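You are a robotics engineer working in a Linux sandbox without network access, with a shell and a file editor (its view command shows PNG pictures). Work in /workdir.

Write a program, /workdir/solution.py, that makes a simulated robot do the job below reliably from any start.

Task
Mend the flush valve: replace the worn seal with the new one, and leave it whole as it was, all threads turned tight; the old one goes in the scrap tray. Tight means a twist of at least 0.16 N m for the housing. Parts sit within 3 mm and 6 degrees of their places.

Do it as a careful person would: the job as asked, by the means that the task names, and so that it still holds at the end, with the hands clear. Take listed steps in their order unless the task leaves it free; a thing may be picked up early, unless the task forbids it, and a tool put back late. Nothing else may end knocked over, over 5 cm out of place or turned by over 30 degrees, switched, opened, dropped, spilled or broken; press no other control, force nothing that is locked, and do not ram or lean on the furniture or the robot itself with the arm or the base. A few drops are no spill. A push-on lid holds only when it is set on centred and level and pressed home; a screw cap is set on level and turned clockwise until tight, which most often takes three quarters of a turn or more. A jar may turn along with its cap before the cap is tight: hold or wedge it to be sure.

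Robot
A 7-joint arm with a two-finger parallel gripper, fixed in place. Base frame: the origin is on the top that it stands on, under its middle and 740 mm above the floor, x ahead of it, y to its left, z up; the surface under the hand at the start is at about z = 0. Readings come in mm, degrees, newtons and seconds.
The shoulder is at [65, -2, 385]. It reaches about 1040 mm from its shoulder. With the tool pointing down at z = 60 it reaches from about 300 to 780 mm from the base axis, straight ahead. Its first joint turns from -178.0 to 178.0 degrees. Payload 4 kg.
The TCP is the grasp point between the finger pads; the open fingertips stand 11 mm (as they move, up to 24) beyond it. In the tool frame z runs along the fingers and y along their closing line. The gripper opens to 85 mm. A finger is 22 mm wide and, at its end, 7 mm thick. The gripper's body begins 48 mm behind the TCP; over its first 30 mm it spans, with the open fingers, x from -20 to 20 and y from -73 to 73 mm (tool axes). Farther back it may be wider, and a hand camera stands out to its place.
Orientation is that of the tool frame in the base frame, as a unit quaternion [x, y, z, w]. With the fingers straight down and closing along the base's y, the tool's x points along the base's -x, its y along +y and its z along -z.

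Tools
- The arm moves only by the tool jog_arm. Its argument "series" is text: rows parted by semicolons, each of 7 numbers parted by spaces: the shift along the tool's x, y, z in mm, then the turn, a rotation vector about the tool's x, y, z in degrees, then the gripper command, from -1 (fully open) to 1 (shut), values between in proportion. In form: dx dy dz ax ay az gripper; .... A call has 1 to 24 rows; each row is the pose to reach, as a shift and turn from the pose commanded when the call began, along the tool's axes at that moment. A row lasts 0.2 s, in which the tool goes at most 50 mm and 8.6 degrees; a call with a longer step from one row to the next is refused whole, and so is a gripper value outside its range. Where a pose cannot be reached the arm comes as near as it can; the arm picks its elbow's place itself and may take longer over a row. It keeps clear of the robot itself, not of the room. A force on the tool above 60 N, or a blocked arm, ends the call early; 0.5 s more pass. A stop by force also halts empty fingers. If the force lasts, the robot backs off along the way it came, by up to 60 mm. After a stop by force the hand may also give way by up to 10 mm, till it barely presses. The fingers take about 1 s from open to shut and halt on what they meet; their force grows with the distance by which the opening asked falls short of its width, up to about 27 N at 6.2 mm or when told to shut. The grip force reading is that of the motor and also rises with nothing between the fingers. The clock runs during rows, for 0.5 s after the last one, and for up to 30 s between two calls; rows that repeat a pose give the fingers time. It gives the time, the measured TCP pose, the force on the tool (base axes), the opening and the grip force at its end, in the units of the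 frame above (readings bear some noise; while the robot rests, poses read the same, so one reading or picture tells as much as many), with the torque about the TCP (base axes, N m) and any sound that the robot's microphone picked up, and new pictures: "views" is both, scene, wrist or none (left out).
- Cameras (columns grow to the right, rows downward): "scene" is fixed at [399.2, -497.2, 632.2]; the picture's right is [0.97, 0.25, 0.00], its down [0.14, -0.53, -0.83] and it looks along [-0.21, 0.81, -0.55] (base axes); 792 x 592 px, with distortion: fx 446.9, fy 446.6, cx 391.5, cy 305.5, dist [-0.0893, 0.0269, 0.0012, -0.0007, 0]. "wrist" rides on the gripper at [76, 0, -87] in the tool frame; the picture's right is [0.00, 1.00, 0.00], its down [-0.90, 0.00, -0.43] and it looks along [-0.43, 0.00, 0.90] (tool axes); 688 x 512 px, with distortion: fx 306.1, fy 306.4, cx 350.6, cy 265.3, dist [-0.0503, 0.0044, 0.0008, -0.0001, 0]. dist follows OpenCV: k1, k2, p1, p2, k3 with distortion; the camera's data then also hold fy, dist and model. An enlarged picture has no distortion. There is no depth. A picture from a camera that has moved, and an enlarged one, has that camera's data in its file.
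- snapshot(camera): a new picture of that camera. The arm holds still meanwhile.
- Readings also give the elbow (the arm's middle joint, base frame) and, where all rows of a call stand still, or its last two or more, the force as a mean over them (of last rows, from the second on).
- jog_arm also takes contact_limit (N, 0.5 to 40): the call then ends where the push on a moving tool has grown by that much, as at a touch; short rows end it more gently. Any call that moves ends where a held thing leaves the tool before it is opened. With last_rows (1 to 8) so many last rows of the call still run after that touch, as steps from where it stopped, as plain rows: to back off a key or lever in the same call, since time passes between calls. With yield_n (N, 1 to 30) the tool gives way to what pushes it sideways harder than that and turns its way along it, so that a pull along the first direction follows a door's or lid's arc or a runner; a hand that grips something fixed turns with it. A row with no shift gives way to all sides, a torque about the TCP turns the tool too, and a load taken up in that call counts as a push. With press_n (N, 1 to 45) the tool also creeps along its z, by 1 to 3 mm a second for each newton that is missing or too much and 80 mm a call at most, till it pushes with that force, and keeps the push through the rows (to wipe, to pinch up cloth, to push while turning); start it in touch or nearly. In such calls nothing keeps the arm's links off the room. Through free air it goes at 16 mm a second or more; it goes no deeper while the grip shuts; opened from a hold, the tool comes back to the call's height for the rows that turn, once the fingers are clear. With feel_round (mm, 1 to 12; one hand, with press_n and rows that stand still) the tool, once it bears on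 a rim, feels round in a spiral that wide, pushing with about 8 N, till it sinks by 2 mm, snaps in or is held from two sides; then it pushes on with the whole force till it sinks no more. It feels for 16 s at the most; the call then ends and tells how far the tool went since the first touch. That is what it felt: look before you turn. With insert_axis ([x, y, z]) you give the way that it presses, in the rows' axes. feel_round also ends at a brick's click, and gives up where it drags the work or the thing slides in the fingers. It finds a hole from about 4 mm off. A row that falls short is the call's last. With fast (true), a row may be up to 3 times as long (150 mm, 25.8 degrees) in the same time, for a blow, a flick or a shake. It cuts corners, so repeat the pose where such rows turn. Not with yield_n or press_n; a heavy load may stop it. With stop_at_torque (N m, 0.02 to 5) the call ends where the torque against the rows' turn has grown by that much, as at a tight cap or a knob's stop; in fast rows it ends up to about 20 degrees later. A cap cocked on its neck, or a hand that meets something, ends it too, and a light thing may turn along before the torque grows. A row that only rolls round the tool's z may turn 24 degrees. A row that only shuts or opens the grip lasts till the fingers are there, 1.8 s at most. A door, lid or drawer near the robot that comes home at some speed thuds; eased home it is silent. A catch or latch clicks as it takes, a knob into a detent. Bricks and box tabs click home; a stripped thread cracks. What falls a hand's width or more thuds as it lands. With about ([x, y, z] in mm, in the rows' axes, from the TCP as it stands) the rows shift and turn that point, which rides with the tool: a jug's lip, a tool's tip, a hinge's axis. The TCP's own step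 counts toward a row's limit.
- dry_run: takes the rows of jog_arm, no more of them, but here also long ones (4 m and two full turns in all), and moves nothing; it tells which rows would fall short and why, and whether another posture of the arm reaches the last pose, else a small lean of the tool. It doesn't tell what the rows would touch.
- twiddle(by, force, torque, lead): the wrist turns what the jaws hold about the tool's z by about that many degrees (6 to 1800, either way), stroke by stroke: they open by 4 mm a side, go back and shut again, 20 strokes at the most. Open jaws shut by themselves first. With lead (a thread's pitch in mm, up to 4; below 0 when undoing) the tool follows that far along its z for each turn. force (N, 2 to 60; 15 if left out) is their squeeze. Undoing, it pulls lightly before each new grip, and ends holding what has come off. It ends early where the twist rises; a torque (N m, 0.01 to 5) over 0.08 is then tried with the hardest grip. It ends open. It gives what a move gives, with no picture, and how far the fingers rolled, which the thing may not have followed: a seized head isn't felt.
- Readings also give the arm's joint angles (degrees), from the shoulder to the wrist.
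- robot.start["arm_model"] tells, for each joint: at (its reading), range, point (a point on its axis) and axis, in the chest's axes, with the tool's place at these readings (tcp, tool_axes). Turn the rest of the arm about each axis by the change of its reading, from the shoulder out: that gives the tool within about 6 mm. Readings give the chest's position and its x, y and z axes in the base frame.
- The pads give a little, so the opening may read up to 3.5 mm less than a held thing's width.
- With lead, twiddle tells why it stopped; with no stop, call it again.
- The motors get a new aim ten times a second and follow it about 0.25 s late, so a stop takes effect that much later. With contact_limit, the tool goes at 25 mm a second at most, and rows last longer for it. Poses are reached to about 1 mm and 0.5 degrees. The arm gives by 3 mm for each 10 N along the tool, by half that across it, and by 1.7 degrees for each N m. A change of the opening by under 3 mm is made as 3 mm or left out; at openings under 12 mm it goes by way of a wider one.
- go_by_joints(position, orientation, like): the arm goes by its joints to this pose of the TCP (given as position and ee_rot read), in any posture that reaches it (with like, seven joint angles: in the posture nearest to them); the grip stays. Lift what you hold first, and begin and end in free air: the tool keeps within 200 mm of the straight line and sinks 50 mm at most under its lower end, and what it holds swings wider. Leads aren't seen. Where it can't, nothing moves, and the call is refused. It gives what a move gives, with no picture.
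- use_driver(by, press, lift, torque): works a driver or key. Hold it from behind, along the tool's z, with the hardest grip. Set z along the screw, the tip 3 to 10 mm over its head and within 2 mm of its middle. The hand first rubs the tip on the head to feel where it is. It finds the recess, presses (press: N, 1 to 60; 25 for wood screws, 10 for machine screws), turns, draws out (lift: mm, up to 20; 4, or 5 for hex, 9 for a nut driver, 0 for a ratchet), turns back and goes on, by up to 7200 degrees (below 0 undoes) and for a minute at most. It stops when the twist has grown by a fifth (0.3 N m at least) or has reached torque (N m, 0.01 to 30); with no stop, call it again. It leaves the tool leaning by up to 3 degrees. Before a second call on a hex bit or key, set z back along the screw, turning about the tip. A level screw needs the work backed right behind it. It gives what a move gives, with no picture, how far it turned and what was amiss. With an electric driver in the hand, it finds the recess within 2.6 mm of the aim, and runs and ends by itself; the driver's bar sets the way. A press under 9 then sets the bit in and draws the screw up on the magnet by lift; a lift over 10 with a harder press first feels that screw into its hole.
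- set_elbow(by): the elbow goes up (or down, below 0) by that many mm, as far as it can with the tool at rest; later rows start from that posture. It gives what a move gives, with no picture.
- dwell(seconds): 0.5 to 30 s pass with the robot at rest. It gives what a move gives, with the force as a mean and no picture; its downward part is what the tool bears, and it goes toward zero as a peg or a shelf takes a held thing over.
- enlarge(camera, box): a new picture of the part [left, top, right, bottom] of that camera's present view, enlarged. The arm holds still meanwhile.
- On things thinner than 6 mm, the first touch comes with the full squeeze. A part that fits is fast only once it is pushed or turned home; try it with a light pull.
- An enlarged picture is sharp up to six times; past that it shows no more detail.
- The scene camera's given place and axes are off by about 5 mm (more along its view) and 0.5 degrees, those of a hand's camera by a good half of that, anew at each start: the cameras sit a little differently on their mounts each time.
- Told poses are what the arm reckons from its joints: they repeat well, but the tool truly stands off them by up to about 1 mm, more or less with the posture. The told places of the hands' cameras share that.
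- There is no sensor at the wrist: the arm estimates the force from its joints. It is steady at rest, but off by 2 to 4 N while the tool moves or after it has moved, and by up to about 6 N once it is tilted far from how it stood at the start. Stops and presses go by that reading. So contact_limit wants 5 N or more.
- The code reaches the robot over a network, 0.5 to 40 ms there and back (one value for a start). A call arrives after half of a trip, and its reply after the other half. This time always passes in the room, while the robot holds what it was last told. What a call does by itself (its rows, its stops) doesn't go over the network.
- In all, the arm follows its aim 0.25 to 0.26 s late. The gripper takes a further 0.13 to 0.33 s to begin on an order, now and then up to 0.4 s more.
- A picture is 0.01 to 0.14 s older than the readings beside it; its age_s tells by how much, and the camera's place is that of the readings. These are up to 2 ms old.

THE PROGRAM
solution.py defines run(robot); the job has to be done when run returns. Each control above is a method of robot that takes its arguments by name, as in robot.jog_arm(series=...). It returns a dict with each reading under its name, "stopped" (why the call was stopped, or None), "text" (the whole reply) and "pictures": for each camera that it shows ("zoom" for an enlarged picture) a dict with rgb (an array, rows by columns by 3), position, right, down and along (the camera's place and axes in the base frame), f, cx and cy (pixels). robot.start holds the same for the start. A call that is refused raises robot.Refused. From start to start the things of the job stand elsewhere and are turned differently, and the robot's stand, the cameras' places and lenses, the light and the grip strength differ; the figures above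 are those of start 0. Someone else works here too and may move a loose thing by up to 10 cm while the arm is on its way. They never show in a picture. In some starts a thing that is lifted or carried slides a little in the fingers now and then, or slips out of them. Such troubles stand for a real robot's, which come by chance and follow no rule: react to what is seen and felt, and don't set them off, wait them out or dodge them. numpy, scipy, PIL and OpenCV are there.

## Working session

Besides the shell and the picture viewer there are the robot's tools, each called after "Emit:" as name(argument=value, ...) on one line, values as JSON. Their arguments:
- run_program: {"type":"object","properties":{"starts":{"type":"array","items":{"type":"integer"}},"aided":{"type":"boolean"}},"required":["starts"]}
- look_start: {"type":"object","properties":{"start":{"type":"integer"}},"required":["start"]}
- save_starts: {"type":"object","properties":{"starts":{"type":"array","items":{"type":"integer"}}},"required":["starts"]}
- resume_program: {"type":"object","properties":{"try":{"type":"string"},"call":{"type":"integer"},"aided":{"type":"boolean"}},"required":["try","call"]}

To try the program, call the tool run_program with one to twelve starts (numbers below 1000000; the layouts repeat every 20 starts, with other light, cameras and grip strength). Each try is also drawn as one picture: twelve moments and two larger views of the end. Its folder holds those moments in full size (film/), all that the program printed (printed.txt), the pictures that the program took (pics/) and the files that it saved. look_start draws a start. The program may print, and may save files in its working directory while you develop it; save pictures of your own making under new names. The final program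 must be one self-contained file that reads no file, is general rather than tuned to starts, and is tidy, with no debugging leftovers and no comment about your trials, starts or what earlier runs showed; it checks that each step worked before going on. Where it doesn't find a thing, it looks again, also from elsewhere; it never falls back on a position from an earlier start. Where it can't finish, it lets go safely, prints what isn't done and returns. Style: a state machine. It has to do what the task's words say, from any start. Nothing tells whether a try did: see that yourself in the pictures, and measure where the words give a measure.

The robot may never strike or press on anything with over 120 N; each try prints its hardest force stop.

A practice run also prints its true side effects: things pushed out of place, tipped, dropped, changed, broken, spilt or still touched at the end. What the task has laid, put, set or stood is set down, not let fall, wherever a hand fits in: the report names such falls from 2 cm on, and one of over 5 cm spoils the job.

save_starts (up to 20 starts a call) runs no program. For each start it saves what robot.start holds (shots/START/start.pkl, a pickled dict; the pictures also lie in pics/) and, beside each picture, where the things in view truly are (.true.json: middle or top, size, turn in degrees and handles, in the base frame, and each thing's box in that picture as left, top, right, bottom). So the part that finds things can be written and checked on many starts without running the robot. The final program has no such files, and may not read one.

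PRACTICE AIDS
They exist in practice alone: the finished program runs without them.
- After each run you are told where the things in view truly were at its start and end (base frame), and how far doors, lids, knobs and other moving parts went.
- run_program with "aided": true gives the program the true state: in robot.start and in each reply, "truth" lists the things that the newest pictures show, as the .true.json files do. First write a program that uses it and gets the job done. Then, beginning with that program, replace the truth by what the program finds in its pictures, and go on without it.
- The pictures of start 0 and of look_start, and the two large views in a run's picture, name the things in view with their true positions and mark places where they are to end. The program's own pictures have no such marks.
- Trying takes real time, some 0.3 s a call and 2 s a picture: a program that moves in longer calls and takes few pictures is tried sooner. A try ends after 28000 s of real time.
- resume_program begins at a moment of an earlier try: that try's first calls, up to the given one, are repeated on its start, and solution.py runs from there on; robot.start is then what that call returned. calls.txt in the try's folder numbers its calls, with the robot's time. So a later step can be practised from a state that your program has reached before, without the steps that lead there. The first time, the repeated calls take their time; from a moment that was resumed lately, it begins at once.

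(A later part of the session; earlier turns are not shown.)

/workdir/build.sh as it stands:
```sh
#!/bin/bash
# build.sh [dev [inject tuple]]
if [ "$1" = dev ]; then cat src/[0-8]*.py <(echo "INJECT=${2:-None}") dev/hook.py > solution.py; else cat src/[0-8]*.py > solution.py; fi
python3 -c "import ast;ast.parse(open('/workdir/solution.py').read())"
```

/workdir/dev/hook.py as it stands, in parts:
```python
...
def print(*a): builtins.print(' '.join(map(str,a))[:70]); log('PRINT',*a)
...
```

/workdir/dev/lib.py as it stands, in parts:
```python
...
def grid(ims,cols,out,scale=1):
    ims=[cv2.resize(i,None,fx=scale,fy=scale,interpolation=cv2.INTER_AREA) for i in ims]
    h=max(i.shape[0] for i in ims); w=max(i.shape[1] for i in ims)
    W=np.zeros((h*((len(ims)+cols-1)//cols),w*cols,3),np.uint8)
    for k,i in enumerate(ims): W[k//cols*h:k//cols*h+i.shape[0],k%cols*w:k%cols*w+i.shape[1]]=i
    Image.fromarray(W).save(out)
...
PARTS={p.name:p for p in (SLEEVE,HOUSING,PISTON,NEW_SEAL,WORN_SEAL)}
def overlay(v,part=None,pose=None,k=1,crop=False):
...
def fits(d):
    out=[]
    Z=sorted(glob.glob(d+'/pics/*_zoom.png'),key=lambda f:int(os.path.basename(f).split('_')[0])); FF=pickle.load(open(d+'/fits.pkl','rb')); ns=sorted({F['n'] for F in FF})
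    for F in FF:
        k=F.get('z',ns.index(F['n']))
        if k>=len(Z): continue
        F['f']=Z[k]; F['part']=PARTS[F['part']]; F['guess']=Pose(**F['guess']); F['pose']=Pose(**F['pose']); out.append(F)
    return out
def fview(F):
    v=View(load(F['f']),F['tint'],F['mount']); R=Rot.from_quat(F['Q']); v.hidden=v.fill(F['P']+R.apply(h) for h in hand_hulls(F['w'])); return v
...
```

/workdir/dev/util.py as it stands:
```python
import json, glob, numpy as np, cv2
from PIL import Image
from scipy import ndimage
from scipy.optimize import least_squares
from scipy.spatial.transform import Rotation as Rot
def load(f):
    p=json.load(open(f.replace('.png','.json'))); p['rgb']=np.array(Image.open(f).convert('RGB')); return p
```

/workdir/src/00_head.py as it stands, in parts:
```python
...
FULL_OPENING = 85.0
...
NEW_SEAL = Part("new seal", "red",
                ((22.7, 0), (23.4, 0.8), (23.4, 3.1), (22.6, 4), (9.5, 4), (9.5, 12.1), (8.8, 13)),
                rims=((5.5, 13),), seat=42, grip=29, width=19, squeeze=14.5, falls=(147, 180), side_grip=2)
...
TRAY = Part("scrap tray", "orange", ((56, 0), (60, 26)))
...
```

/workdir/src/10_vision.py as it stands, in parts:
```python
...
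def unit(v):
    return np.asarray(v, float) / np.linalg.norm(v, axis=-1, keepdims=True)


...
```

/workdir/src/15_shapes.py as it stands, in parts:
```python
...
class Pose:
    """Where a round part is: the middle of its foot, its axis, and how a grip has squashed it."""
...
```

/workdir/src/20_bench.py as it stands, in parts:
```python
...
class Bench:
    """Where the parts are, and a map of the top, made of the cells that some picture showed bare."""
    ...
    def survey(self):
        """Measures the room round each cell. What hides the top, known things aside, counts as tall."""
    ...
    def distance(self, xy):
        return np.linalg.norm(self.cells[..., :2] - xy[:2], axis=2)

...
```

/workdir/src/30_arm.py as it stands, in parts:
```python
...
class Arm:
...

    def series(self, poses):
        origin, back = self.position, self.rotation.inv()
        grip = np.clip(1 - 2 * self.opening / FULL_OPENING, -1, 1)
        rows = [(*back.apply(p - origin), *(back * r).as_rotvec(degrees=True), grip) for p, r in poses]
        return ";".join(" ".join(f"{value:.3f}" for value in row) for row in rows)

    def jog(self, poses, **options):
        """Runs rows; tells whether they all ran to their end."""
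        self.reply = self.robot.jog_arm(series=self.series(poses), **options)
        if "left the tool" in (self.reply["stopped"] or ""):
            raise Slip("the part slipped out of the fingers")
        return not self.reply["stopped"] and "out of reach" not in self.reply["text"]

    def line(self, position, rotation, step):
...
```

View /workdir/runs/030_start25/film.png

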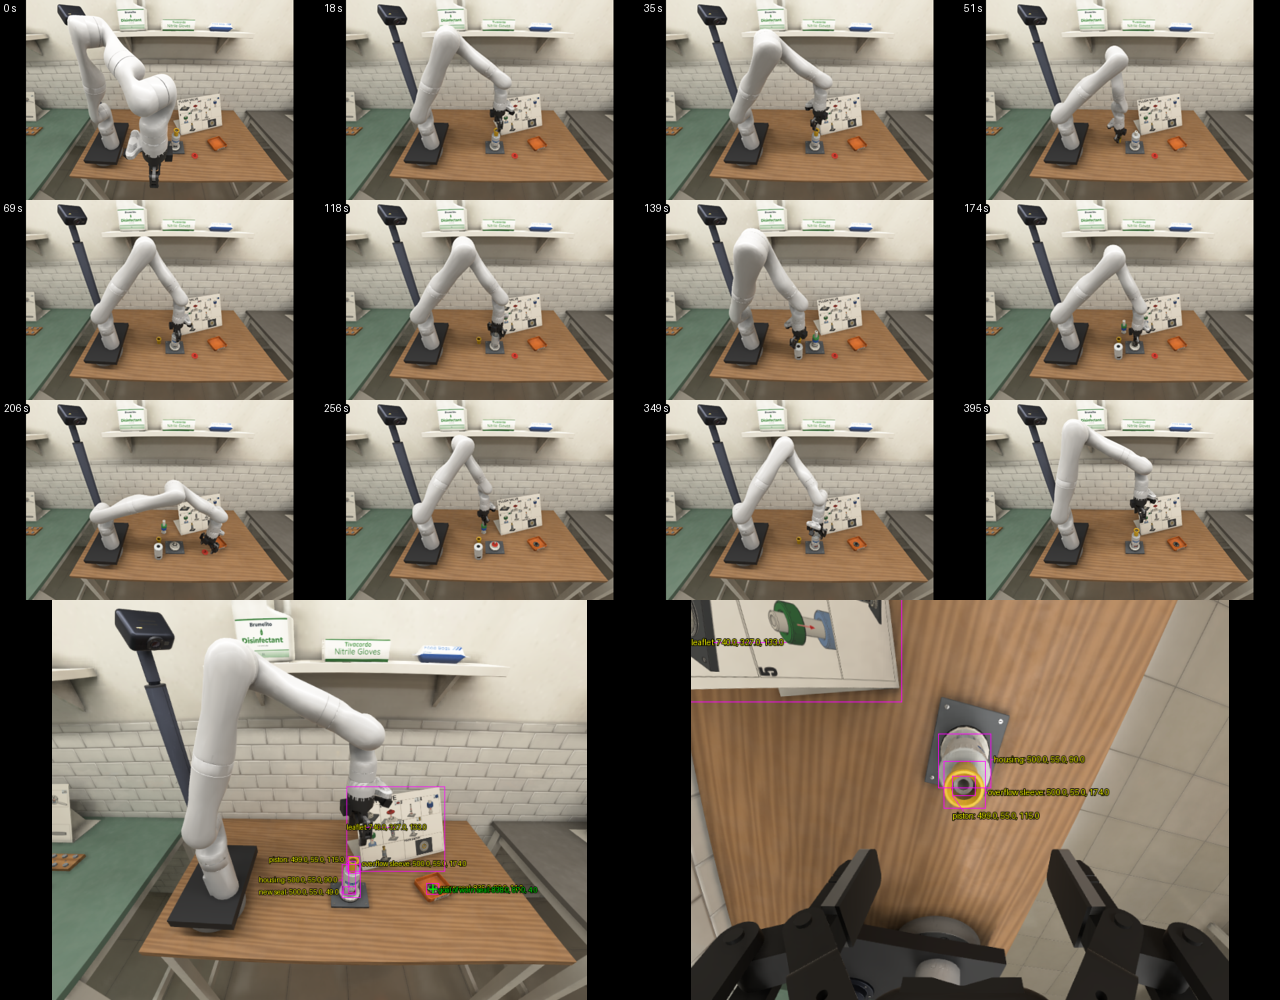

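```bash
cd /workdir && tail -32 runs/030_start21/log.txt | cut -c1-200; python3 - <<'E'
import pickle
s=pickle.load(open('shots/1/start.pkl','rb'))
for j in s['arm_model']['joints'] if 'joints' in s['arm_model'] else [s['arm_model']]: print(j)
E
grep -n "dry_run" runs/030_start21/calls.txt | tail -8 | cut -c1-700
```

```text
[carry] 222 t=267.8 housing [528.7 159.9 123.6] w 57.7 j7 -4.7
   fit 225 housing [529.7 160.0 255.7] moved [ 0.5  0.6 -0.2] tilt 0.3 az 39 found 0.96 ov 0.84
   fit 228 housing [400.3 105.5 255.5] moved [0.1 0.1 0.1] tilt 0.3 az -42 found 0.98 ov 0.72
[insert] 229 t=272.8 housing [399.7 104.5 307.9] w 57.7 j7 -1.0
   ! 235 283.2 [399.0, 105.3, 148.1] stopped in row 11: the force on the tool changed 57.7
[tighten] 235 t=283.2 housing [399.0 105.3 148.1] w 57.7 j7 -3.7
   twiddle 241 700 526.0 the twist at the wrist rose to the torque asked for [399.0, 105.6, 143.0] 72.0
   twiddle 242 700 1.0 the twist at the wrist rose to the torque asked for [399.3, 106.1, 143.0] 72.0
[release] 242 t=346.2 housing [399.3 106.1 143.0] w 72.0 j7 -99.9
[verify] 245 t=350.0 housing [399.3 105.9 229.1] w 85.1 j7 -111.4
   fit 246 housing [399.4 104.7  89.9] moved [-0.5 -0.3  0.4] tilt 0.0 az -153 found 0.64 ov 0.66
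[next_step] 246 t=350.0 housing [399.3 105.9 229.1] w 85.1 j7 -111.4
[approach] 246 t=350.0 overflow sleeve [399.3 105.9 229.1] w 85.1 j7 -111.4
   dry  row 9, 10, 11, 12 (row 9: joint 6, 7 at its end (1 is at the shoulder); short by 4
   dry  row 8, 9, 10, 11 (row 8: joint 6, 7 at its end (1 is at the shoulder); short by 4.
   dry  row 8, 9, 10, 11 (row 8: joint 6, 7 at its end (1 is at the shoulder); short by 4.
   dry  row 9, 10, 11, 12 (row 9: joint 6, 7 at its end (1 is at the shoulder); short by 4
   dry  row 8, 9, 10, 11 (row 8: joint 6, 7 at its end (1 is at the shoulder); short by 5.
   fit 256 overflow sleeve [300.0 190.6  24.9] moved [-1.1 -0.8 -0.1] tilt 0.3 az -2 found 1.00 ov 0.99
[grasp] 256 t=354.7 overflow sleeve [300.6 191.5  95.1] w 85.1 j7 -34.1
[lift] 263 t=363.4 overflow sleeve [300.2 190.5  36.6] w 37.2 j7 -33.4
[carry] 264 t=364.1 overflow sleeve [300.6 190.8  48.7] w 37.2 j7 -33.3
   fit 267 overflow sleeve [300.0 191.6 220.7] moved [-0.3  0.9 -0.4] tilt 0.5 az -9 found 0.96 ov 0.99
   fit 270 overflow sleeve [400.5 106.2 220.6] moved [ 0.0 -0.4  0.4] tilt 0.3 az 13 found 0.94 ov 0.99
[insert] 271 t=368.9 overflow sleeve [400.8 105.6 232.4] w 37.2 j7 -19.6
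   ! 274 373.0 [401.2, 104.3, 185.5] stopped in row 9: the force on the tool changed  37.2
[release] 274 t=373.0 overflow sleeve [401.2 104.3 185.5] w 37.2 j7 -15.3
[verify] 277 t=376.7 overflow sleeve [400.8 104.2 243.7] w 85.1 j7 -19.6
   fit 278 overflow sleeve [398.7 104.8 173.6] moved [-1.2 -0.3 -0.4] tilt 0.4 az -2 found 0.99 ov 0.83
[next_step] 278 t=376.7 overflow sleeve [400.8 104.2 243.7] w 85.1 j7 -19.6
[withdraw] 278 t=376.7  [400.8 104.2 243.7] w 85.1 j7 -19.6
cpu 8.028650464
{'at': [-30.49, 26.68, 14.47, 76.43, -6.5, 77.64, -135.15], 'range': [[-175.0, 175.0], [-126.0, 126.0], [-175.0, 175.0], [2.0, 145.0], [-175.0, 175.0], [-117.0, 117.0], [-175.0, 175.0]], 'point': [[60.0, 0.0, -128.3], [57.3, -4.6, 0.0], [135.4, -58.1, 188.0], [221.2, -101.4, 375.3], [369.8, -240.5, 330.2], [443.3, -313.5, 307.6], [443.4, -313.6, 140.2]], 'axis': [[0.0, 0.0, 1.0], [0.5074, 0.8617, 0.0], [-0.3869, 0.2279, -0.8935], [0.6837, 0.721, -0.1122], [-0.6922, 0.6895, 0.213], [0.7055, 0.7087, -0.0015], [0.0003, 0.0019, 1.0]], 'slides': [False, False, False, False, False, False, False], 'tcp': [443.3, -313.9, -1.9], 'tool_axes': [[-1.0, 0.0003, 0.0003], [0.0003, 1.0, -0.0019], [-0.0003, -0.0019, -1.0]]}
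223:223 267.8 s dry_run
247:247 350.2 s dry_run
248:248 350.2 s dry_run
249:249 350.3 s dry_run
250:250 350.3 s dry_run
251:251 350.3 s dry_run
252:252 350.3 s dry_run
265:265 364.1 s dry_run
```

```bash
cd /workdir && python3 - <<'E'
import re
p='src/30_arm.py'; s=open(p).read()
old=s[s.index("    def series(self, poses):"):s.index("    def jog(self")]
new='''    def series(self, poses):
        """The rows for these poses. A turn runs on past half a circle without a jump."""
        origin, back = self.position, self.rotation.inv()
        grip = np.clip(1 - 2 * self.opening / FULL_OPENING, -1, 1)
        rows, turn = [], np.zeros(3)
        for position, rotation in poses:
            before, turn = turn, (back * rotation).as_rotvec(degrees=True)
            if np.linalg.norm(turn - before) > 180:
                turn = turn - 360 * unit(turn)
            rows.append(" ".join(f"{value:.3f}" for value in (*back.apply(position - origin), *turn, grip)))
        return ";".join(rows)

'''
s=s.replace(old,new); open(p,'w').write(s)
E
./build.sh dev "(0,[0],(0.25,0.9),'stop')"
```

```text
(no output)
```

Emit:
run_program(starts=[0,1,2,3,4,5])

```text
start 0: the program ran to its end; ended at 140 s after 120 calls; force stops 0; side effects: none; picture: runs/031_start0/film.png
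truly, at the start (base frame, mm): new seal middle [538.0, 97.0, 7.0], turned -89.0 degrees; piston middle [400.0, 105.0, 115.0], turned 0.0 degrees; overflow sleeve middle [400.0, 105.0, 174.0], turned 0.0 degrees; housing middle [400.0, 105.0, 90.0], turned 0.0 degrees; worn seal middle [400.0, 105.0, 49.0], turned 0.0 degrees; scrap top [648.0, 123.0, 4.0], turned 166.0 degrees
truly, at the end (base frame, mm): new seal middle [538.0, 97.0, 7.0], turned -89.0 degrees; piston middle [400.0, 105.0, 115.0], turned 0.0 degrees; overflow sleeve middle [310.0, 200.0, 25.0], turned 54.0 degrees; housing middle [400.0, 105.0, 90.0], turned 0.0 degrees; worn seal middle [400.0, 105.0, 49.0], turned 0.0 degrees; scrap top [648.0, 123.0, 4.0], turned 166.0 degrees; leaflet middle [573.0, 423.0, 133.0], turned 11.0 degrees
DROPPED overflow sleeve [309.2 200.1 103.2]
carry: injected

start 1: the program ran to its end; ended at 155 s after 126 calls; force stops 0; side effects: none; picture: runs/031_start1/film.png
truly, at the start (base frame, mm): new seal middle [538.0, 28.0, 7.0], turned -84.0 degrees; piston middle [400.0, 105.0, 115.0], turned 0.0 degrees; overflow sleeve middle [400.0, 105.0, 174.0], turned 0.0 degrees; housing middle [400.0, 105.0, 90.0], turned 0.0 degrees; worn seal middle [400.0, 105.0, 49.0], turned 0.0 degrees; scrap top [731.0, 80.0, 4.0], turned 31.0 degrees
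truly, at the end (base frame, mm): new seal middle [538.0, 28.0, 7.0], turned -84.0 degrees; piston middle [399.0, 106.0, 115.0], turned 1.0 degrees; overflow sleeve middle [521.0, 160.0, 25.0], turned -157.0 degrees; housing middle [400.0, 105.0, 90.0], turned 1.0 degrees; worn seal middle [400.0, 105.0, 49.0], turned 0.0 degrees; scrap top [731.0, 80.0, 4.0], turned 31.0 degrees; leaflet middle [493.0, 367.0, 133.0], turned -10.0 degrees; scrap tray middle [731.0, 80.0, 13.0], turned 31.0 degrees
DROPPED overflow sleeve [300.1 190.0  84.8]
carry: injected

start 2: the program ran to its end; ended at 348 s after 380 calls; force stops 0; side effects: none; picture: runs/031_start2/film.png
truly, at the start (base frame, mm): new seal middle [485.0, 87.0, 7.0], turned 132.0 degrees; piston middle [350.0, 55.0, 115.0], turned 0.0 degrees; overflow sleeve middle [350.0, 55.0, 174.0], turned 0.0 degrees; housing middle [350.0, 55.0, 90.0], turned 0.0 degrees; worn seal middle [350.0, 55.0, 49.0], turned 0.0 degrees; scrap top [627.0, 153.0, 4.0], turned -26.0 degrees; leaflet middle [411.0, 368.0, 133.0], turned -7.0 degrees
truly, at the end (base frame, mm): new seal middle [485.0, 87.0, 7.0], turned 132.0 degrees; piston middle [350.0, 55.0, 115.0], turned 0.0 degrees; overflow sleeve middle [300.0, 170.0, 17.0], turned 65.0 degrees; housing middle [350.0, 55.0, 90.0], turned 0.0 degrees; worn seal middle [350.0, 55.0, 49.0], turned 0.0 degrees; scrap top [627.0, 153.0, 4.0], turned -26.0 degrees; leaflet middle [411.0, 368.0, 133.0], turned -7.0 degrees
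DROPPED overflow sleeve [307.2 153.0 232.2]
carry: injected
Not done: overflow sleeve on the bench

start 3: the program ran to its end; ended at 126 s after 108 calls; force stops 0; side effects: none; picture: runs/031_start3/film.png
truly, at the start (base frame, mm): new seal middle [733.0, 7.0, 7.0], turned 179.0 degrees; piston middle [400.0, 55.0, 115.0], turned 0.0 degrees; overflow sleeve middle [400.0, 55.0, 174.0], turned 0.0 degrees; housing middle [400.0, 55.0, 90.0], turned 0.0 degrees; worn seal middle [400.0, 55.0, 49.0], turned 0.0 degrees; scrap top [609.0, 136.0, 4.0], turned 174.0 degrees; leaflet middle [454.0, 362.0, 133.0], turned 9.0 degrees; scrap tray middle [609.0, 136.0, 13.0], turned 174.0 degrees
truly, at the end (base frame, mm): new seal middle [733.0, 7.0, 7.0], turned 179.0 degrees; piston middle [400.0, 55.0, 115.0], turned 0.0 degrees; overflow sleeve middle [529.0, 39.0, 25.0], turned -32.0 degrees; housing middle [400.0, 55.0, 90.0], turned 0.0 degrees; worn seal middle [400.0, 55.0, 49.0], turned 0.0 degrees; scrap top [609.0, 136.0, 4.0], turned 174.0 degrees; scrap tray middle [609.0, 136.0, 13.0], turned 174.0 degrees; leaflet middle [454.0, 362.0, 133.0], turned 9.0 degrees
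DROPPED overflow sleeve [530.2  39.6  85.9]
carry: injected

start 4: the program ran to its end; ended at 296 s after 204 calls; force stops 0; side effects: none; picture: runs/031_start4/film.png
truly, at the start (base frame, mm): new seal middle [520.0, -129.0, 7.0], turned -93.0 degrees; piston middle [500.0, 5.0, 115.0], turned 0.0 degrees; overflow sleeve middle [500.0, 5.0, 174.0], turned 0.0 degrees; housing middle [500.0, 5.0, 90.0], turned 0.0 degrees; worn seal middle [500.0, 5.0, 49.0], turned 0.0 degrees; scrap top [682.0, 25.0, 4.0], turned -60.0 degrees; leaflet middle [529.0, 313.0, 133.0], turned 6.0 degrees
truly, at the end (base frame, mm): new seal middle [520.0, -129.0, 7.0], turned -93.0 degrees; piston middle [500.0, 5.0, 115.0], turned 0.0 degrees; overflow sleeve middle [167.0, 122.0, 17.0], turned 66.0 degrees; housing middle [500.0, 5.0, 90.0], turned 0.0 degrees; worn seal middle [500.0, 5.0, 49.0], turned 0.0 degrees; scrap top [682.0, 25.0, 4.0], turned -60.0 degrees
DROPPED overflow sleeve [369.1  10.8  85.4]
carry: injected
carry: the part slipped out of the fingers
approach: the overflow sleeve isn't where it was
approach: the overflow sleeve isn't where it was
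approach: the overflow sleeve isn't where it was
approach: the overflow sleeve isn't where it was
approach: the overflow sleeve isn't where it was
approach: the overflow sleeve isn't where it was
approach: the overflow sleeve isn't where it was
approach: the overflow sleeve isn't where it was
approach: the overflow sleeve isn't where it was
approach: the overflow sleeve isn't where it was
approach: the overflow sleeve isn't where it was
Not done: overflow sleeve on the bench

start 5: the program ran to its end; ended at 124 s after 105 calls; force stops 0; side effects: none; picture: runs/031_start5/film.png
truly, at the start (base frame, mm): new seal middle [642.0, -14.0, 7.0], turned -25.0 degrees; piston middle [500.0, 55.0, 115.0], turned 0.0 degrees; overflow sleeve middle [500.0, 55.0, 174.0], turned 0.0 degrees; housing middle [500.0, 55.0, 90.0], turned 0.0 degrees; worn seal middle [500.0, 55.0, 49.0], turned 0.0 degrees; scrap top [839.0, 87.0, 4.0], turned 19.0 degrees
truly, at the end (base frame, mm): new seal middle [642.0, -14.0, 7.0], turned -25.0 degrees; piston middle [500.0, 55.0, 115.0], turned 0.0 degrees; overflow sleeve middle [441.0, 170.0, 25.0], turned -172.0 degrees; housing middle [500.0, 55.0, 90.0], turned 0.0 degrees; worn seal middle [500.0, 55.0, 49.0], turned 0.0 degrees; scrap top [839.0, 87.0, 4.0], turned 19.0 degrees; leaflet middle [740.0, 327.0, 133.0], turned 17.0 degrees
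DROPPED overflow sleeve [448.3 153.1 232.5]
carry: injected
```

```bash
cd /workdir && sed -n '/DROPPED/,$p' runs/031_start2/log.txt | cut -c1-190 | head -75; echo; echo ======; sed -n '/DROPPED/,$p' runs/031_start4/log.txt | cut -c1-190 | head -60
```

```text
   DROPPED overflow sleeve [307.2 153.0 232.2]
PRINT carry: injected
[recover] 34 t=40.5 overflow sleeve [307.2 153.0 232.2] w 50.7 j7 70.9
[search] 37 t=42.6 overflow sleeve [306.4 152.5 244.3] w 84.9 j7 72.2
   fit 39 overflow sleeve [347.8  56.3 176.7] moved [-2.3  0.9  2.7] tilt 0.1 az 9 found 0.11 ov 0.00
   fit 39 overflow sleeve [351.7  52.0 186.4] moved [ 1.6 -3.4  0.4] tilt 1.6 az 130 found 0.12 ov 0.00
   fit 39 overflow sleeve [346.4  52.4 205.1] moved [-3.7 -3.0  7.1] tilt 1.5 az 119 found 0.11 ov 0.00
   fit 39 overflow sleeve [348.2  55.5 210.7] moved [-1.9  0.1  0.7] tilt 1.7 az -19 found 0.11 ov 0.00
[approach] 42 t=53.7 overflow sleeve [361.1 180.5 429.6] w 84.9 j7 -4.6
   fit 47 overflow sleeve [346.2 156.9  16.4] moved [ 0.2  0.3 -0.3] tilt 83.5 az 42 found 1.00 ov 0.98
   fit 47 overflow sleeve [344.9 156.1  16.7] moved [ 2.2 -2.1  0.1] tilt 87.3 az -141 found 0.48 ov 0.89
   fit 47 overflow sleeve [333.9 163.4  24.8] moved [-4.2 -2.6 -0.2] tilt 0.2 az -133 found 0.24 ov 0.58
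   fit 47 overflow sleeve [350.1 165.2  23.8] moved [-2.4  0.4 -1.2] tilt 178.4 az -107 found 0.15 ov 0.59
   fit 47 overflow sleeve [352.3 142.1  25.0] moved [-1.3 -8.6  7.7] tilt 86.5 az 178 found 0.33 ov 0.30
   fit 47 overflow sleeve [361.6 152.2  18.0] moved [-0.6 -4.4  1.4] tilt 91.5 az 137 found 0.25 ov 0.48
[grasp] 47 t=58.8 overflow sleeve [348.8 154.6 114.9] w 84.9 j7 77.6
[lift] 54 t=69.6 overflow sleeve [358.0 173.2  34.6] w 37.5 j7 94.8
[carry] 55 t=70.3 overflow sleeve [358.0 173.4  46.7] w 37.5 j7 99.7
   fit 58 overflow sleeve [346.4 157.1 226.5] moved [-0.0 -0.1 -0.8] tilt 84.1 az 43 found 0.98 ov 0.98
   fit 63 overflow sleeve [300.7 171.0  28.1] moved [0.5 0.3 0.2] tilt 86.2 az 146 found 1.00 ov 0.99
[set_down] 64 t=83.5 overflow sleeve [283.6 182.1  46.9] w 37.5 j7 -59.1
   ! 69 88.0 [283.2, 181.2, 35.2] stopped in row 5: the force on the tool changed  37.5
[release] 69 t=88.0 overflow sleeve [283.2 181.2  35.2] w 37.5 j7 -58.4
[approach] 72 t=92.0 overflow sleeve [283.0 180.8  95.0] w 85.2 j7 -58.0
   fit 78 overflow sleeve [300.5 169.9  15.2] moved [ 0.6 -0.3 -2.1] tilt 84.0 az 146 found 1.00 ov 0.99
   fit 78 overflow sleeve [298.9 171.2  15.9] moved [ 0.6  1.0 -1.4] tilt 88.4 az -33 found 0.51 ov 0.88
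   fit 78 overflow sleeve [293.2 180.2  22.8] moved [ 2.0  0.2 -2.2] tilt 3.3 az 77 found 0.26 ov 0.66
   fit 78 overflow sleeve [293.2 173.6  25.5] moved [1.3 0.1 0.5] tilt 178.0 az 82 found 0.23 ov 0.65
   fit 78 overflow sleeve [304.4 181.0  15.8] moved [-2.1  1.1 -0.9] tilt 85.6 az -73 found 0.17 ov 0.51
   fit 78 overflow sleeve [292.9 157.2  20.7] moved [-2.2 -1.6  4.0] tilt 86.8 az 99 found 0.36 ov 0.41
[grasp] 78 t=98.8 overflow sleeve [299.3 170.2 114.9] w 85.2 j7 60.1
[lift] 87 t=108.8 overflow sleeve [284.6 181.2  27.8] w 37.2 j7 69.3
[carry] 88 t=109.5 overflow sleeve [284.4 181.2  39.5] w 37.2 j7 69.0
   fit 91 overflow sleeve [300.4 170.0  45.9] moved [0.7 0.0 1.1] tilt 84.1 az 145 found 0.97 ov 0.98
   fit 95 overflow sleeve [299.8 170.2  29.4] moved [-0.7 -0.1 -0.1] tilt 85.1 az 145 found 0.96 ov 0.98
[set_down] 96 t=112.0 overflow sleeve [283.5 181.4  40.6] w 37.2 j7 68.4
   ! 97 113.7 [283.5, 181.3, 27.5] stopped in row 5: the force on the tool changed  37.2
[release] 97 t=113.7 overflow sleeve [283.5 181.3  27.5] w 37.2 j7 68.7
[approach] 100 t=117.7 overflow sleeve [283.1 181.4  94.7] w 85.2 j7 68.0
   fit 104 overflow sleeve [299.6 170.2  15.1] moved [-0.3 -1.6 -2.2] tilt 84.1 az 145 found 1.00 ov 0.99
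   fit 104 overflow sleeve [298.0 171.5  16.0] moved [ 1.4  1.3 -1.3] tilt 88.7 az -33 found 0.52 ov 0.88
   fit 104 overflow sleeve [294.2 175.0  25.8] moved [ 2.5 -3.3  0.8] tilt 4.5 az 93 found 0.22 ov 0.62
   fit 104 overflow sleeve [291.4 174.5  24.5] moved [-1.2  1.1 -0.5] tilt 176.9 az -90 found 0.23 ov 0.66
   fit 104 overflow sleeve [305.0 180.4  14.1] moved [-1.4  0.5 -2.6] tilt 84.2 az -77 found 0.12 ov 0.50
   fit 104 overflow sleeve [295.6 155.7  19.4] moved [ 1.5 -3.9  2.7] tilt 84.4 az 105 found 0.27 ov 0.42
[grasp] 104 t=119.0 overflow sleeve [299.7 170.3 115.2] w 85.2 j7 57.9
[lift] 113 t=129.1 overflow sleeve [282.7 181.3  26.7] w 37.2 j7 67.2
[carry] 114 t=129.8 overflow sleeve [282.9 180.8  38.8] w 37.2 j7 66.8
   fit 117 overflow sleeve [300.0 170.5  46.1] moved [0.4 0.2 1.2] tilt 84.3 az 146 found 0.95 ov 0.98
   fit 121 overflow sleeve [301.1 170.5  30.4] moved [ 0.2  0.2 -0.1] tilt 85.1 az 146 found 0.95 ov 0.98
[set_down] 122 t=132.2 overflow sleeve [283.9 181.8  40.5] w 37.2 j7 66.1
   ! 127 136.7 [282.9, 181.0, 26.4] stopped in row 5: the force on the tool changed  37.2
[release] 127 t=136.7 overflow sleeve [282.9 181.0  26.4] w 37.2 j7 66.5
[approach] 130 t=140.7 overflow sleeve [283.3 181.0  95.1] w 85.2 j7 65.8
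   fit 134 overflow sleeve [299.8 169.3  15.2] moved [-0.4 -2.0 -2.1] tilt 84.1 az 146 found 1.00 ov 0.99
   fit 134 overflow sleeve [298.2 170.6  16.2] moved [ 1.3  0.9 -1.1] tilt 88.6 az -33 found 0.54 ov 0.88
   fit 134 overflow sleeve [291.4 178.9  23.9] moved [ 0.9  1.5 -1.1] tilt 2.1 az 148 found 0.30 ov 0.67
   fit 134 overflow sleeve [297.8 172.0  24.9] moved [ 2.5  2.2 -0.1] tilt 173.8 az -101 found 0.35 ov 0.68
   fit 134 overflow sleeve [306.2 183.4  14.7] moved [ 1.2  2.3 -2.0] tilt 86.9 az -81 found 0.22 ov 0.42
   fit 134 overflow sleeve [293.8 156.4  20.2] moved [ 0.2 -2.0  3.5] tilt 85.6 az 107 found 0.34 ov 0.43
[grasp] 134 t=142.1 overflow sleeve [300.2 169.6 115.4] w 85.2 j7 56.9
[lift] 143 t=151.9 overflow sleeve [283.3 180.3  27.3] w 37.2 j7 66.0
[carry] 144 t=152.7 overflow sleeve [283.3 179.3  39.4] w 37.2 j7 65.6
   fit 147 overflow sleeve [300.3 169.3  45.5] moved [-0.2  0.4  0.8] tilt 84.4 az 146 found 0.96 ov 0.98
   fit 151 overflow sleeve [299.5 170.3  30.1] moved [0.3 0.1 0.4] tilt 85.3 az 146 found 0.96 ov 0.98
[set_down] 152 t=155.3 overflow sleeve [282.8 181.1  40.6] w 37.2 j7 64.7
   ! 154 157.7 [283.6, 180.6, 27.1] stopped in row 5: the force on the tool changed  37.2
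[release] 154 t=157.7 overflow sleeve [283.6 180.6  27.1] w 37.2 j7 65.5
[approach] 157 t=161.7 overflow sleeve [283.2 180.1  95.0] w 85.2 j7 64.5
   fit 161 overflow sleeve [300.2 169.4  15.1] moved [-0.0 -0.5 -2.2] tilt 84.1 az 146 found 1.00 ov 0.99
   fit 161 overflow sleeve [298.6 170.7  16.0] moved [ 1.6  0.8 -1.3] tilt 88.5 az -32 found 0.54 ov 0.88
   fit 161 overflow sleeve [291.6 178.7  23.0] moved [ 1.1  0.7 -2.0] tilt 2.1 az 144 found 0.29 ov 0.67
   fit 161 overflow sleeve [300.1 172.0  24.7] moved [ 3.1  2.1 -0.3] tilt 177.1 az -135 found 0.30 ov 0.70
   fit 161 overflow sleeve [293.5 156.8  19.9] moved [-1.3 -3.4  3.3] tilt 86.8 az 107 found 0.27 ov 0.42
   fit 161 overflow sleeve [305.0 184.9  15.6] moved [ 3.7  0.9 -1.1] tilt 86.3 az -78 found 0.21 ov 0.42

======
   DROPPED overflow sleeve [369.1  10.8  85.4]
PRINT carry: injected
[recover] 35 t=42.6 overflow sleeve [369.1  10.8  85.4] w 52.1 j7 88.5
[search] 39 t=46.9 overflow sleeve [369.0  10.9 244.3] w 84.7 j7 120.4
   fit 42 overflow sleeve [497.8   8.3 176.2] moved [-2.0  3.2  2.2] tilt 0.1 az 119 found 0.12 ov 0.00
   fit 42 overflow sleeve [500.8   1.6 184.0] moved [ 1.0 -3.5 -2.0] tilt 1.2 az 96 found 0.13 ov 0.00
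   fit 42 overflow sleeve [500.6   8.5 196.2] moved [ 0.9  3.4 -1.8] tilt 1.8 az -63 found 0.07 ov 0.00
   fit 42 overflow sleeve [498.2   6.5 211.5] moved [-1.5  1.4  1.5] tilt 1.7 az -65 found 0.08 ov 0.00
[approach] 45 t=59.8 overflow sleeve [428.7  11.5 429.7] w 84.7 j7 4.0
   fit 50 overflow sleeve [210.5 136.5  16.2] moved [-0.6 -0.3 -1.1] tilt 83.5 az 84 found 1.00 ov 0.99
   fit 50 overflow sleeve [211.1 138.4  17.1] moved [-1.7 -1.6 -0.2] tilt 89.7 az -93 found 0.55 ov 0.88
   fit 50 overflow sleeve [225.3 141.6  29.0] moved [ 3.6 -5.8  4.0] tilt 2.9 az 58 found 0.19 ov 0.56
   fit 50 overflow sleeve [211.1 151.1  25.0] moved [ 0.0 -0.4 -0.0] tilt 177.7 az -82 found 0.16 ov 0.53
   fit 50 overflow sleeve [196.7 131.2  18.9] moved [-2.3 -0.5  2.2] tilt 85.1 az 46 found 0.17 ov 0.47
   fit 50 overflow sleeve [223.9 139.0  17.3] moved [-0.2  0.6  0.6] tilt 85.6 az -135 found 0.15 ov 0.49
[grasp] 50 t=64.3 overflow sleeve [210.8 136.8 115.3] w 84.7 j7 -40.5
[lift] 57 t=75.0 overflow sleeve [212.8 160.6  26.9] w 37.2 j7 -27.0
[carry] 58 t=75.7 overflow sleeve [212.4 160.7  39.4] w 37.2 j7 -26.1
   dry  row 2, 3, 4, 5, 6 (row 2: joint 4 at its end (1 is at the shoulder); short by 33.0
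   fit 62 overflow sleeve [210.9 136.3 275.1] moved [ 0.0 -1.0  1.4] tilt 84.8 az 84 found 0.37 ov 0.37
   ! 64 84.0 [345.5, 34.6, 285.0] stopped in row 20: the held thing left the tool; 1.9
PRINT carry: the part slipped out of the fingers
[recover] 64 t=84.0 overflow sleeve [345.5  34.6 285.0] w 1.9 j7 -136.8
[search] 67 t=86.6 overflow sleeve [345.4  34.7 284.9] w 85.1 j7 -136.8
   fit 69 overflow sleeve [498.1   2.1 175.6] moved [-1.6 -2.9  1.6] tilt 1.1 az 126 found 0.16 ov 0.00
   fit 69 overflow sleeve [501.3   1.8 183.7] moved [ 1.5 -3.3 -2.3] tilt 1.1 az 98 found 0.16 ov 0.00
   fit 69 overflow sleeve [501.4   2.3 196.4] moved [ 1.6 -2.8 -1.6] tilt 2.3 az 110 found 0.07 ov 0.00
   fit 69 overflow sleeve [498.3   5.9 211.3] moved [-1.5  0.8  1.3] tilt 1.5 az 23 found 0.07 ov 0.00
   by joints [-1.1, -8.4, -6.5, 113.3, -1.2, 55.0, 0.9] None
[approach] 73 t=99.4 overflow sleeve [405.2  40.0 429.2] w 85.1 j7 0.9
   fit 78 overflow sleeve [184.6 129.9  21.8] moved [ 5.2 -6.2 -3.2] tilt 1.0 az -20 found 0.26 ov 0.50
   fit 78 overflow sleeve [182.0 126.6  16.7] moved [ 2.6 -4.6 -0.6] tilt 84.4 az -179 found 0.17 ov 0.45
   fit 78 overflow sleeve [169.4 131.9  21.7] moved [-5.1 -4.2  5.0] tilt 90.1 az -35 found 0.22 ov 0.62
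PRINT approach: the overflow sleeve isn't where it was
[recover] 78 t=103.0 overflow sleeve [187.6 116.6 116.2] w 85.1 j7 -24.3
[search] 80 t=105.5 overflow sleeve [187.2 115.9 244.0] w 85.1 j7 -13.8
   fit 82 overflow sleeve [497.6   1.8 175.7] moved [-2.1 -3.2  1.7] tilt 0.9 az 118 found 0.15 ov 0.00
   fit 82 overflow sleeve [500.2   1.5 185.9] moved [ 0.4 -3.6 -0.1] tilt 2.0 az 148 found 0.10 ov 0.00
   fit 82 overflow sleeve [499.9   8.3 198.0] moved [0.1 3.2 0.0] tilt 2.2 az -103 found 0.08 ov 0.00
   fit 82 overflow sleeve [498.0   5.4 211.9] moved [-1.7  0.3  1.9] tilt 1.2 az -12 found 0.07 ov 0.00
   by joints [34.2, -14.1, -4.7, 117.5, 1.7, 56.5, -7.9] None
[approach] 86 t=119.2 overflow sleeve [304.2 188.9 428.8] w 85.1 j7 -7.9
   fit 91 overflow sleeve [179.9 139.4  20.0] moved [ 1.1  2.6 -5.0] tilt 2.8 az -77 found 0.23 ov 0.47
   fit 91 overflow sleeve [177.9 131.8  15.5] moved [-0.4  0.4 -1.8] tilt 87.4 az -179 found 0.22 ov 0.46
   fit 91 overflow sleeve [170.7 138.8  14.8] moved [-1.0 -0.8 -1.8] tilt 87.0 az -75 found 0.18 ov 0.41
PRINT approach: the overflow sleeve isn't where it was
[recover] 91 t=123.1 overflow sleeve [181.2 127.3 115.6] w 85.1 j7 -7.4
[search] 93 t=125.6 overflow sleeve [181.0 127.9 243.7] w 85.1 j7 -6.7
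   fit 95 overflow sleeve [497.9   8.5 176.0] moved [-1.8  3.4  2.0] tilt 0.6 az -126 found 0.17 ov 0.00
   fit 95 overflow sleeve [500.8   9.1 185.7] moved [ 1.1  4.0 -0.3] tilt 1.3 az -153 found 0.09 ov 0.00
   fit 95 overflow sleeve [500.4   8.5 197.2] moved [ 0.7  3.4 -0.8] tilt 1.6 az -114 found 0.09 ov 0.00
   fit 95 overflow sleeve [498.2   4.6 211.4] moved [-1.5 -0.5  1.4] tilt 2.0 az 11 found 0.08 ov 0.00
[approach] 98 t=136.8 overflow sleeve [295.7 205.2 429.4] w 85.1 j7 -3.4
   fit 103 overflow sleeve [179.8 138.6  21.2] moved [ 2.8  0.2 -3.8] tilt 2.0 az -79 found 0.18 ov 0.49
   fit 103 overflow sleeve [177.3 131.4  15.0] moved [ 1.9 -2.1 -2.3] tilt 83.2 az -179 found 0.22 ov 0.47
   fit 103 overflow sleeve [176.9 132.0  14.1] moved [ 3.2 -3.1 -3.2] tilt 84.9 az -59 found 0.14 ov 0.43
PRINT approach: the overflow sleeve isn't where it was
[recover] 103 t=140.2 overflow sleeve [184.4 129.1 115.3] w 85.1 j7 -16.3
[search] 105 t=142.6 overflow sleeve [184.0 129.0 244.1] w 85.1 j7 -10.5
   fit 107 overflow sleeve [497.8   8.8 176.3] moved [-2.0  3.7  2.3] tilt 0.7 az -128 found 0.15 ov 0.00
```

```bash
cd /workdir && cat > /tmp/v.py <<'E'
import sys
exec(open('/workdir/dev/lib.py').read())
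# usage: v.py out rundir n [n...]  -> best fit at each call number
out=sys.argv[1]; ims=[]; d=None
for a in sys.argv[2:]:
    if not a.isdigit(): d=a; FF=fits(d); continue
    c=[F for F in FF if F['n']==int(a)]
    F=c[0]; v=fview(F); ims.append(overlay(v,F['part'],F['pose']))
grid(ims,min(len(ims),3),out,0.62)
E
python3 /tmp/v.py /tmp/a.png runs/031_start4 50 62 78
cat > /tmp/bm.py <<'E'
import sys
exec(open('/workdir/dev/lib.py').read())
ims=[]
for d in sys.argv[2:]:
    B=pickle.load(open(d+'/bench.pkl','rb')); b=Bench(); b.bare=B['bare']; b.valve=B['valve']
    P=dict(PARTS); P['scrap tray']=TRAY
    b.poses={P[k]:Pose(v) for k,v in B['poses'].items()}; b.survey()
    im=np.zeros(b.bare.shape+(3,),np.uint8); im[b.to_edge>0]=(70,70,70); im[b.bare]=(160,120,80); im[b.to_tall==0]=(200,0,0)
    im[b.distance(b.valve)<42]=255; im[b.distance(np.zeros(2))<15]=(0,0,255)
    for p in (TRAY,NEW_SEAL): im[b.distance(b.poses[p].foot)<p.radius]=(255,160,0)
    ims.append(cv2.resize(im[::-1,::-1][5:135,35:175],None,fx=3,fy=3,interpolation=cv2.INTER_NEAREST))
grid(ims,3,sys.argv[1])
E
python3 /tmp/bm.py /tmp/b.png runs/031_start{0,1,2,3,4,5}
```

```text
(no output)
```

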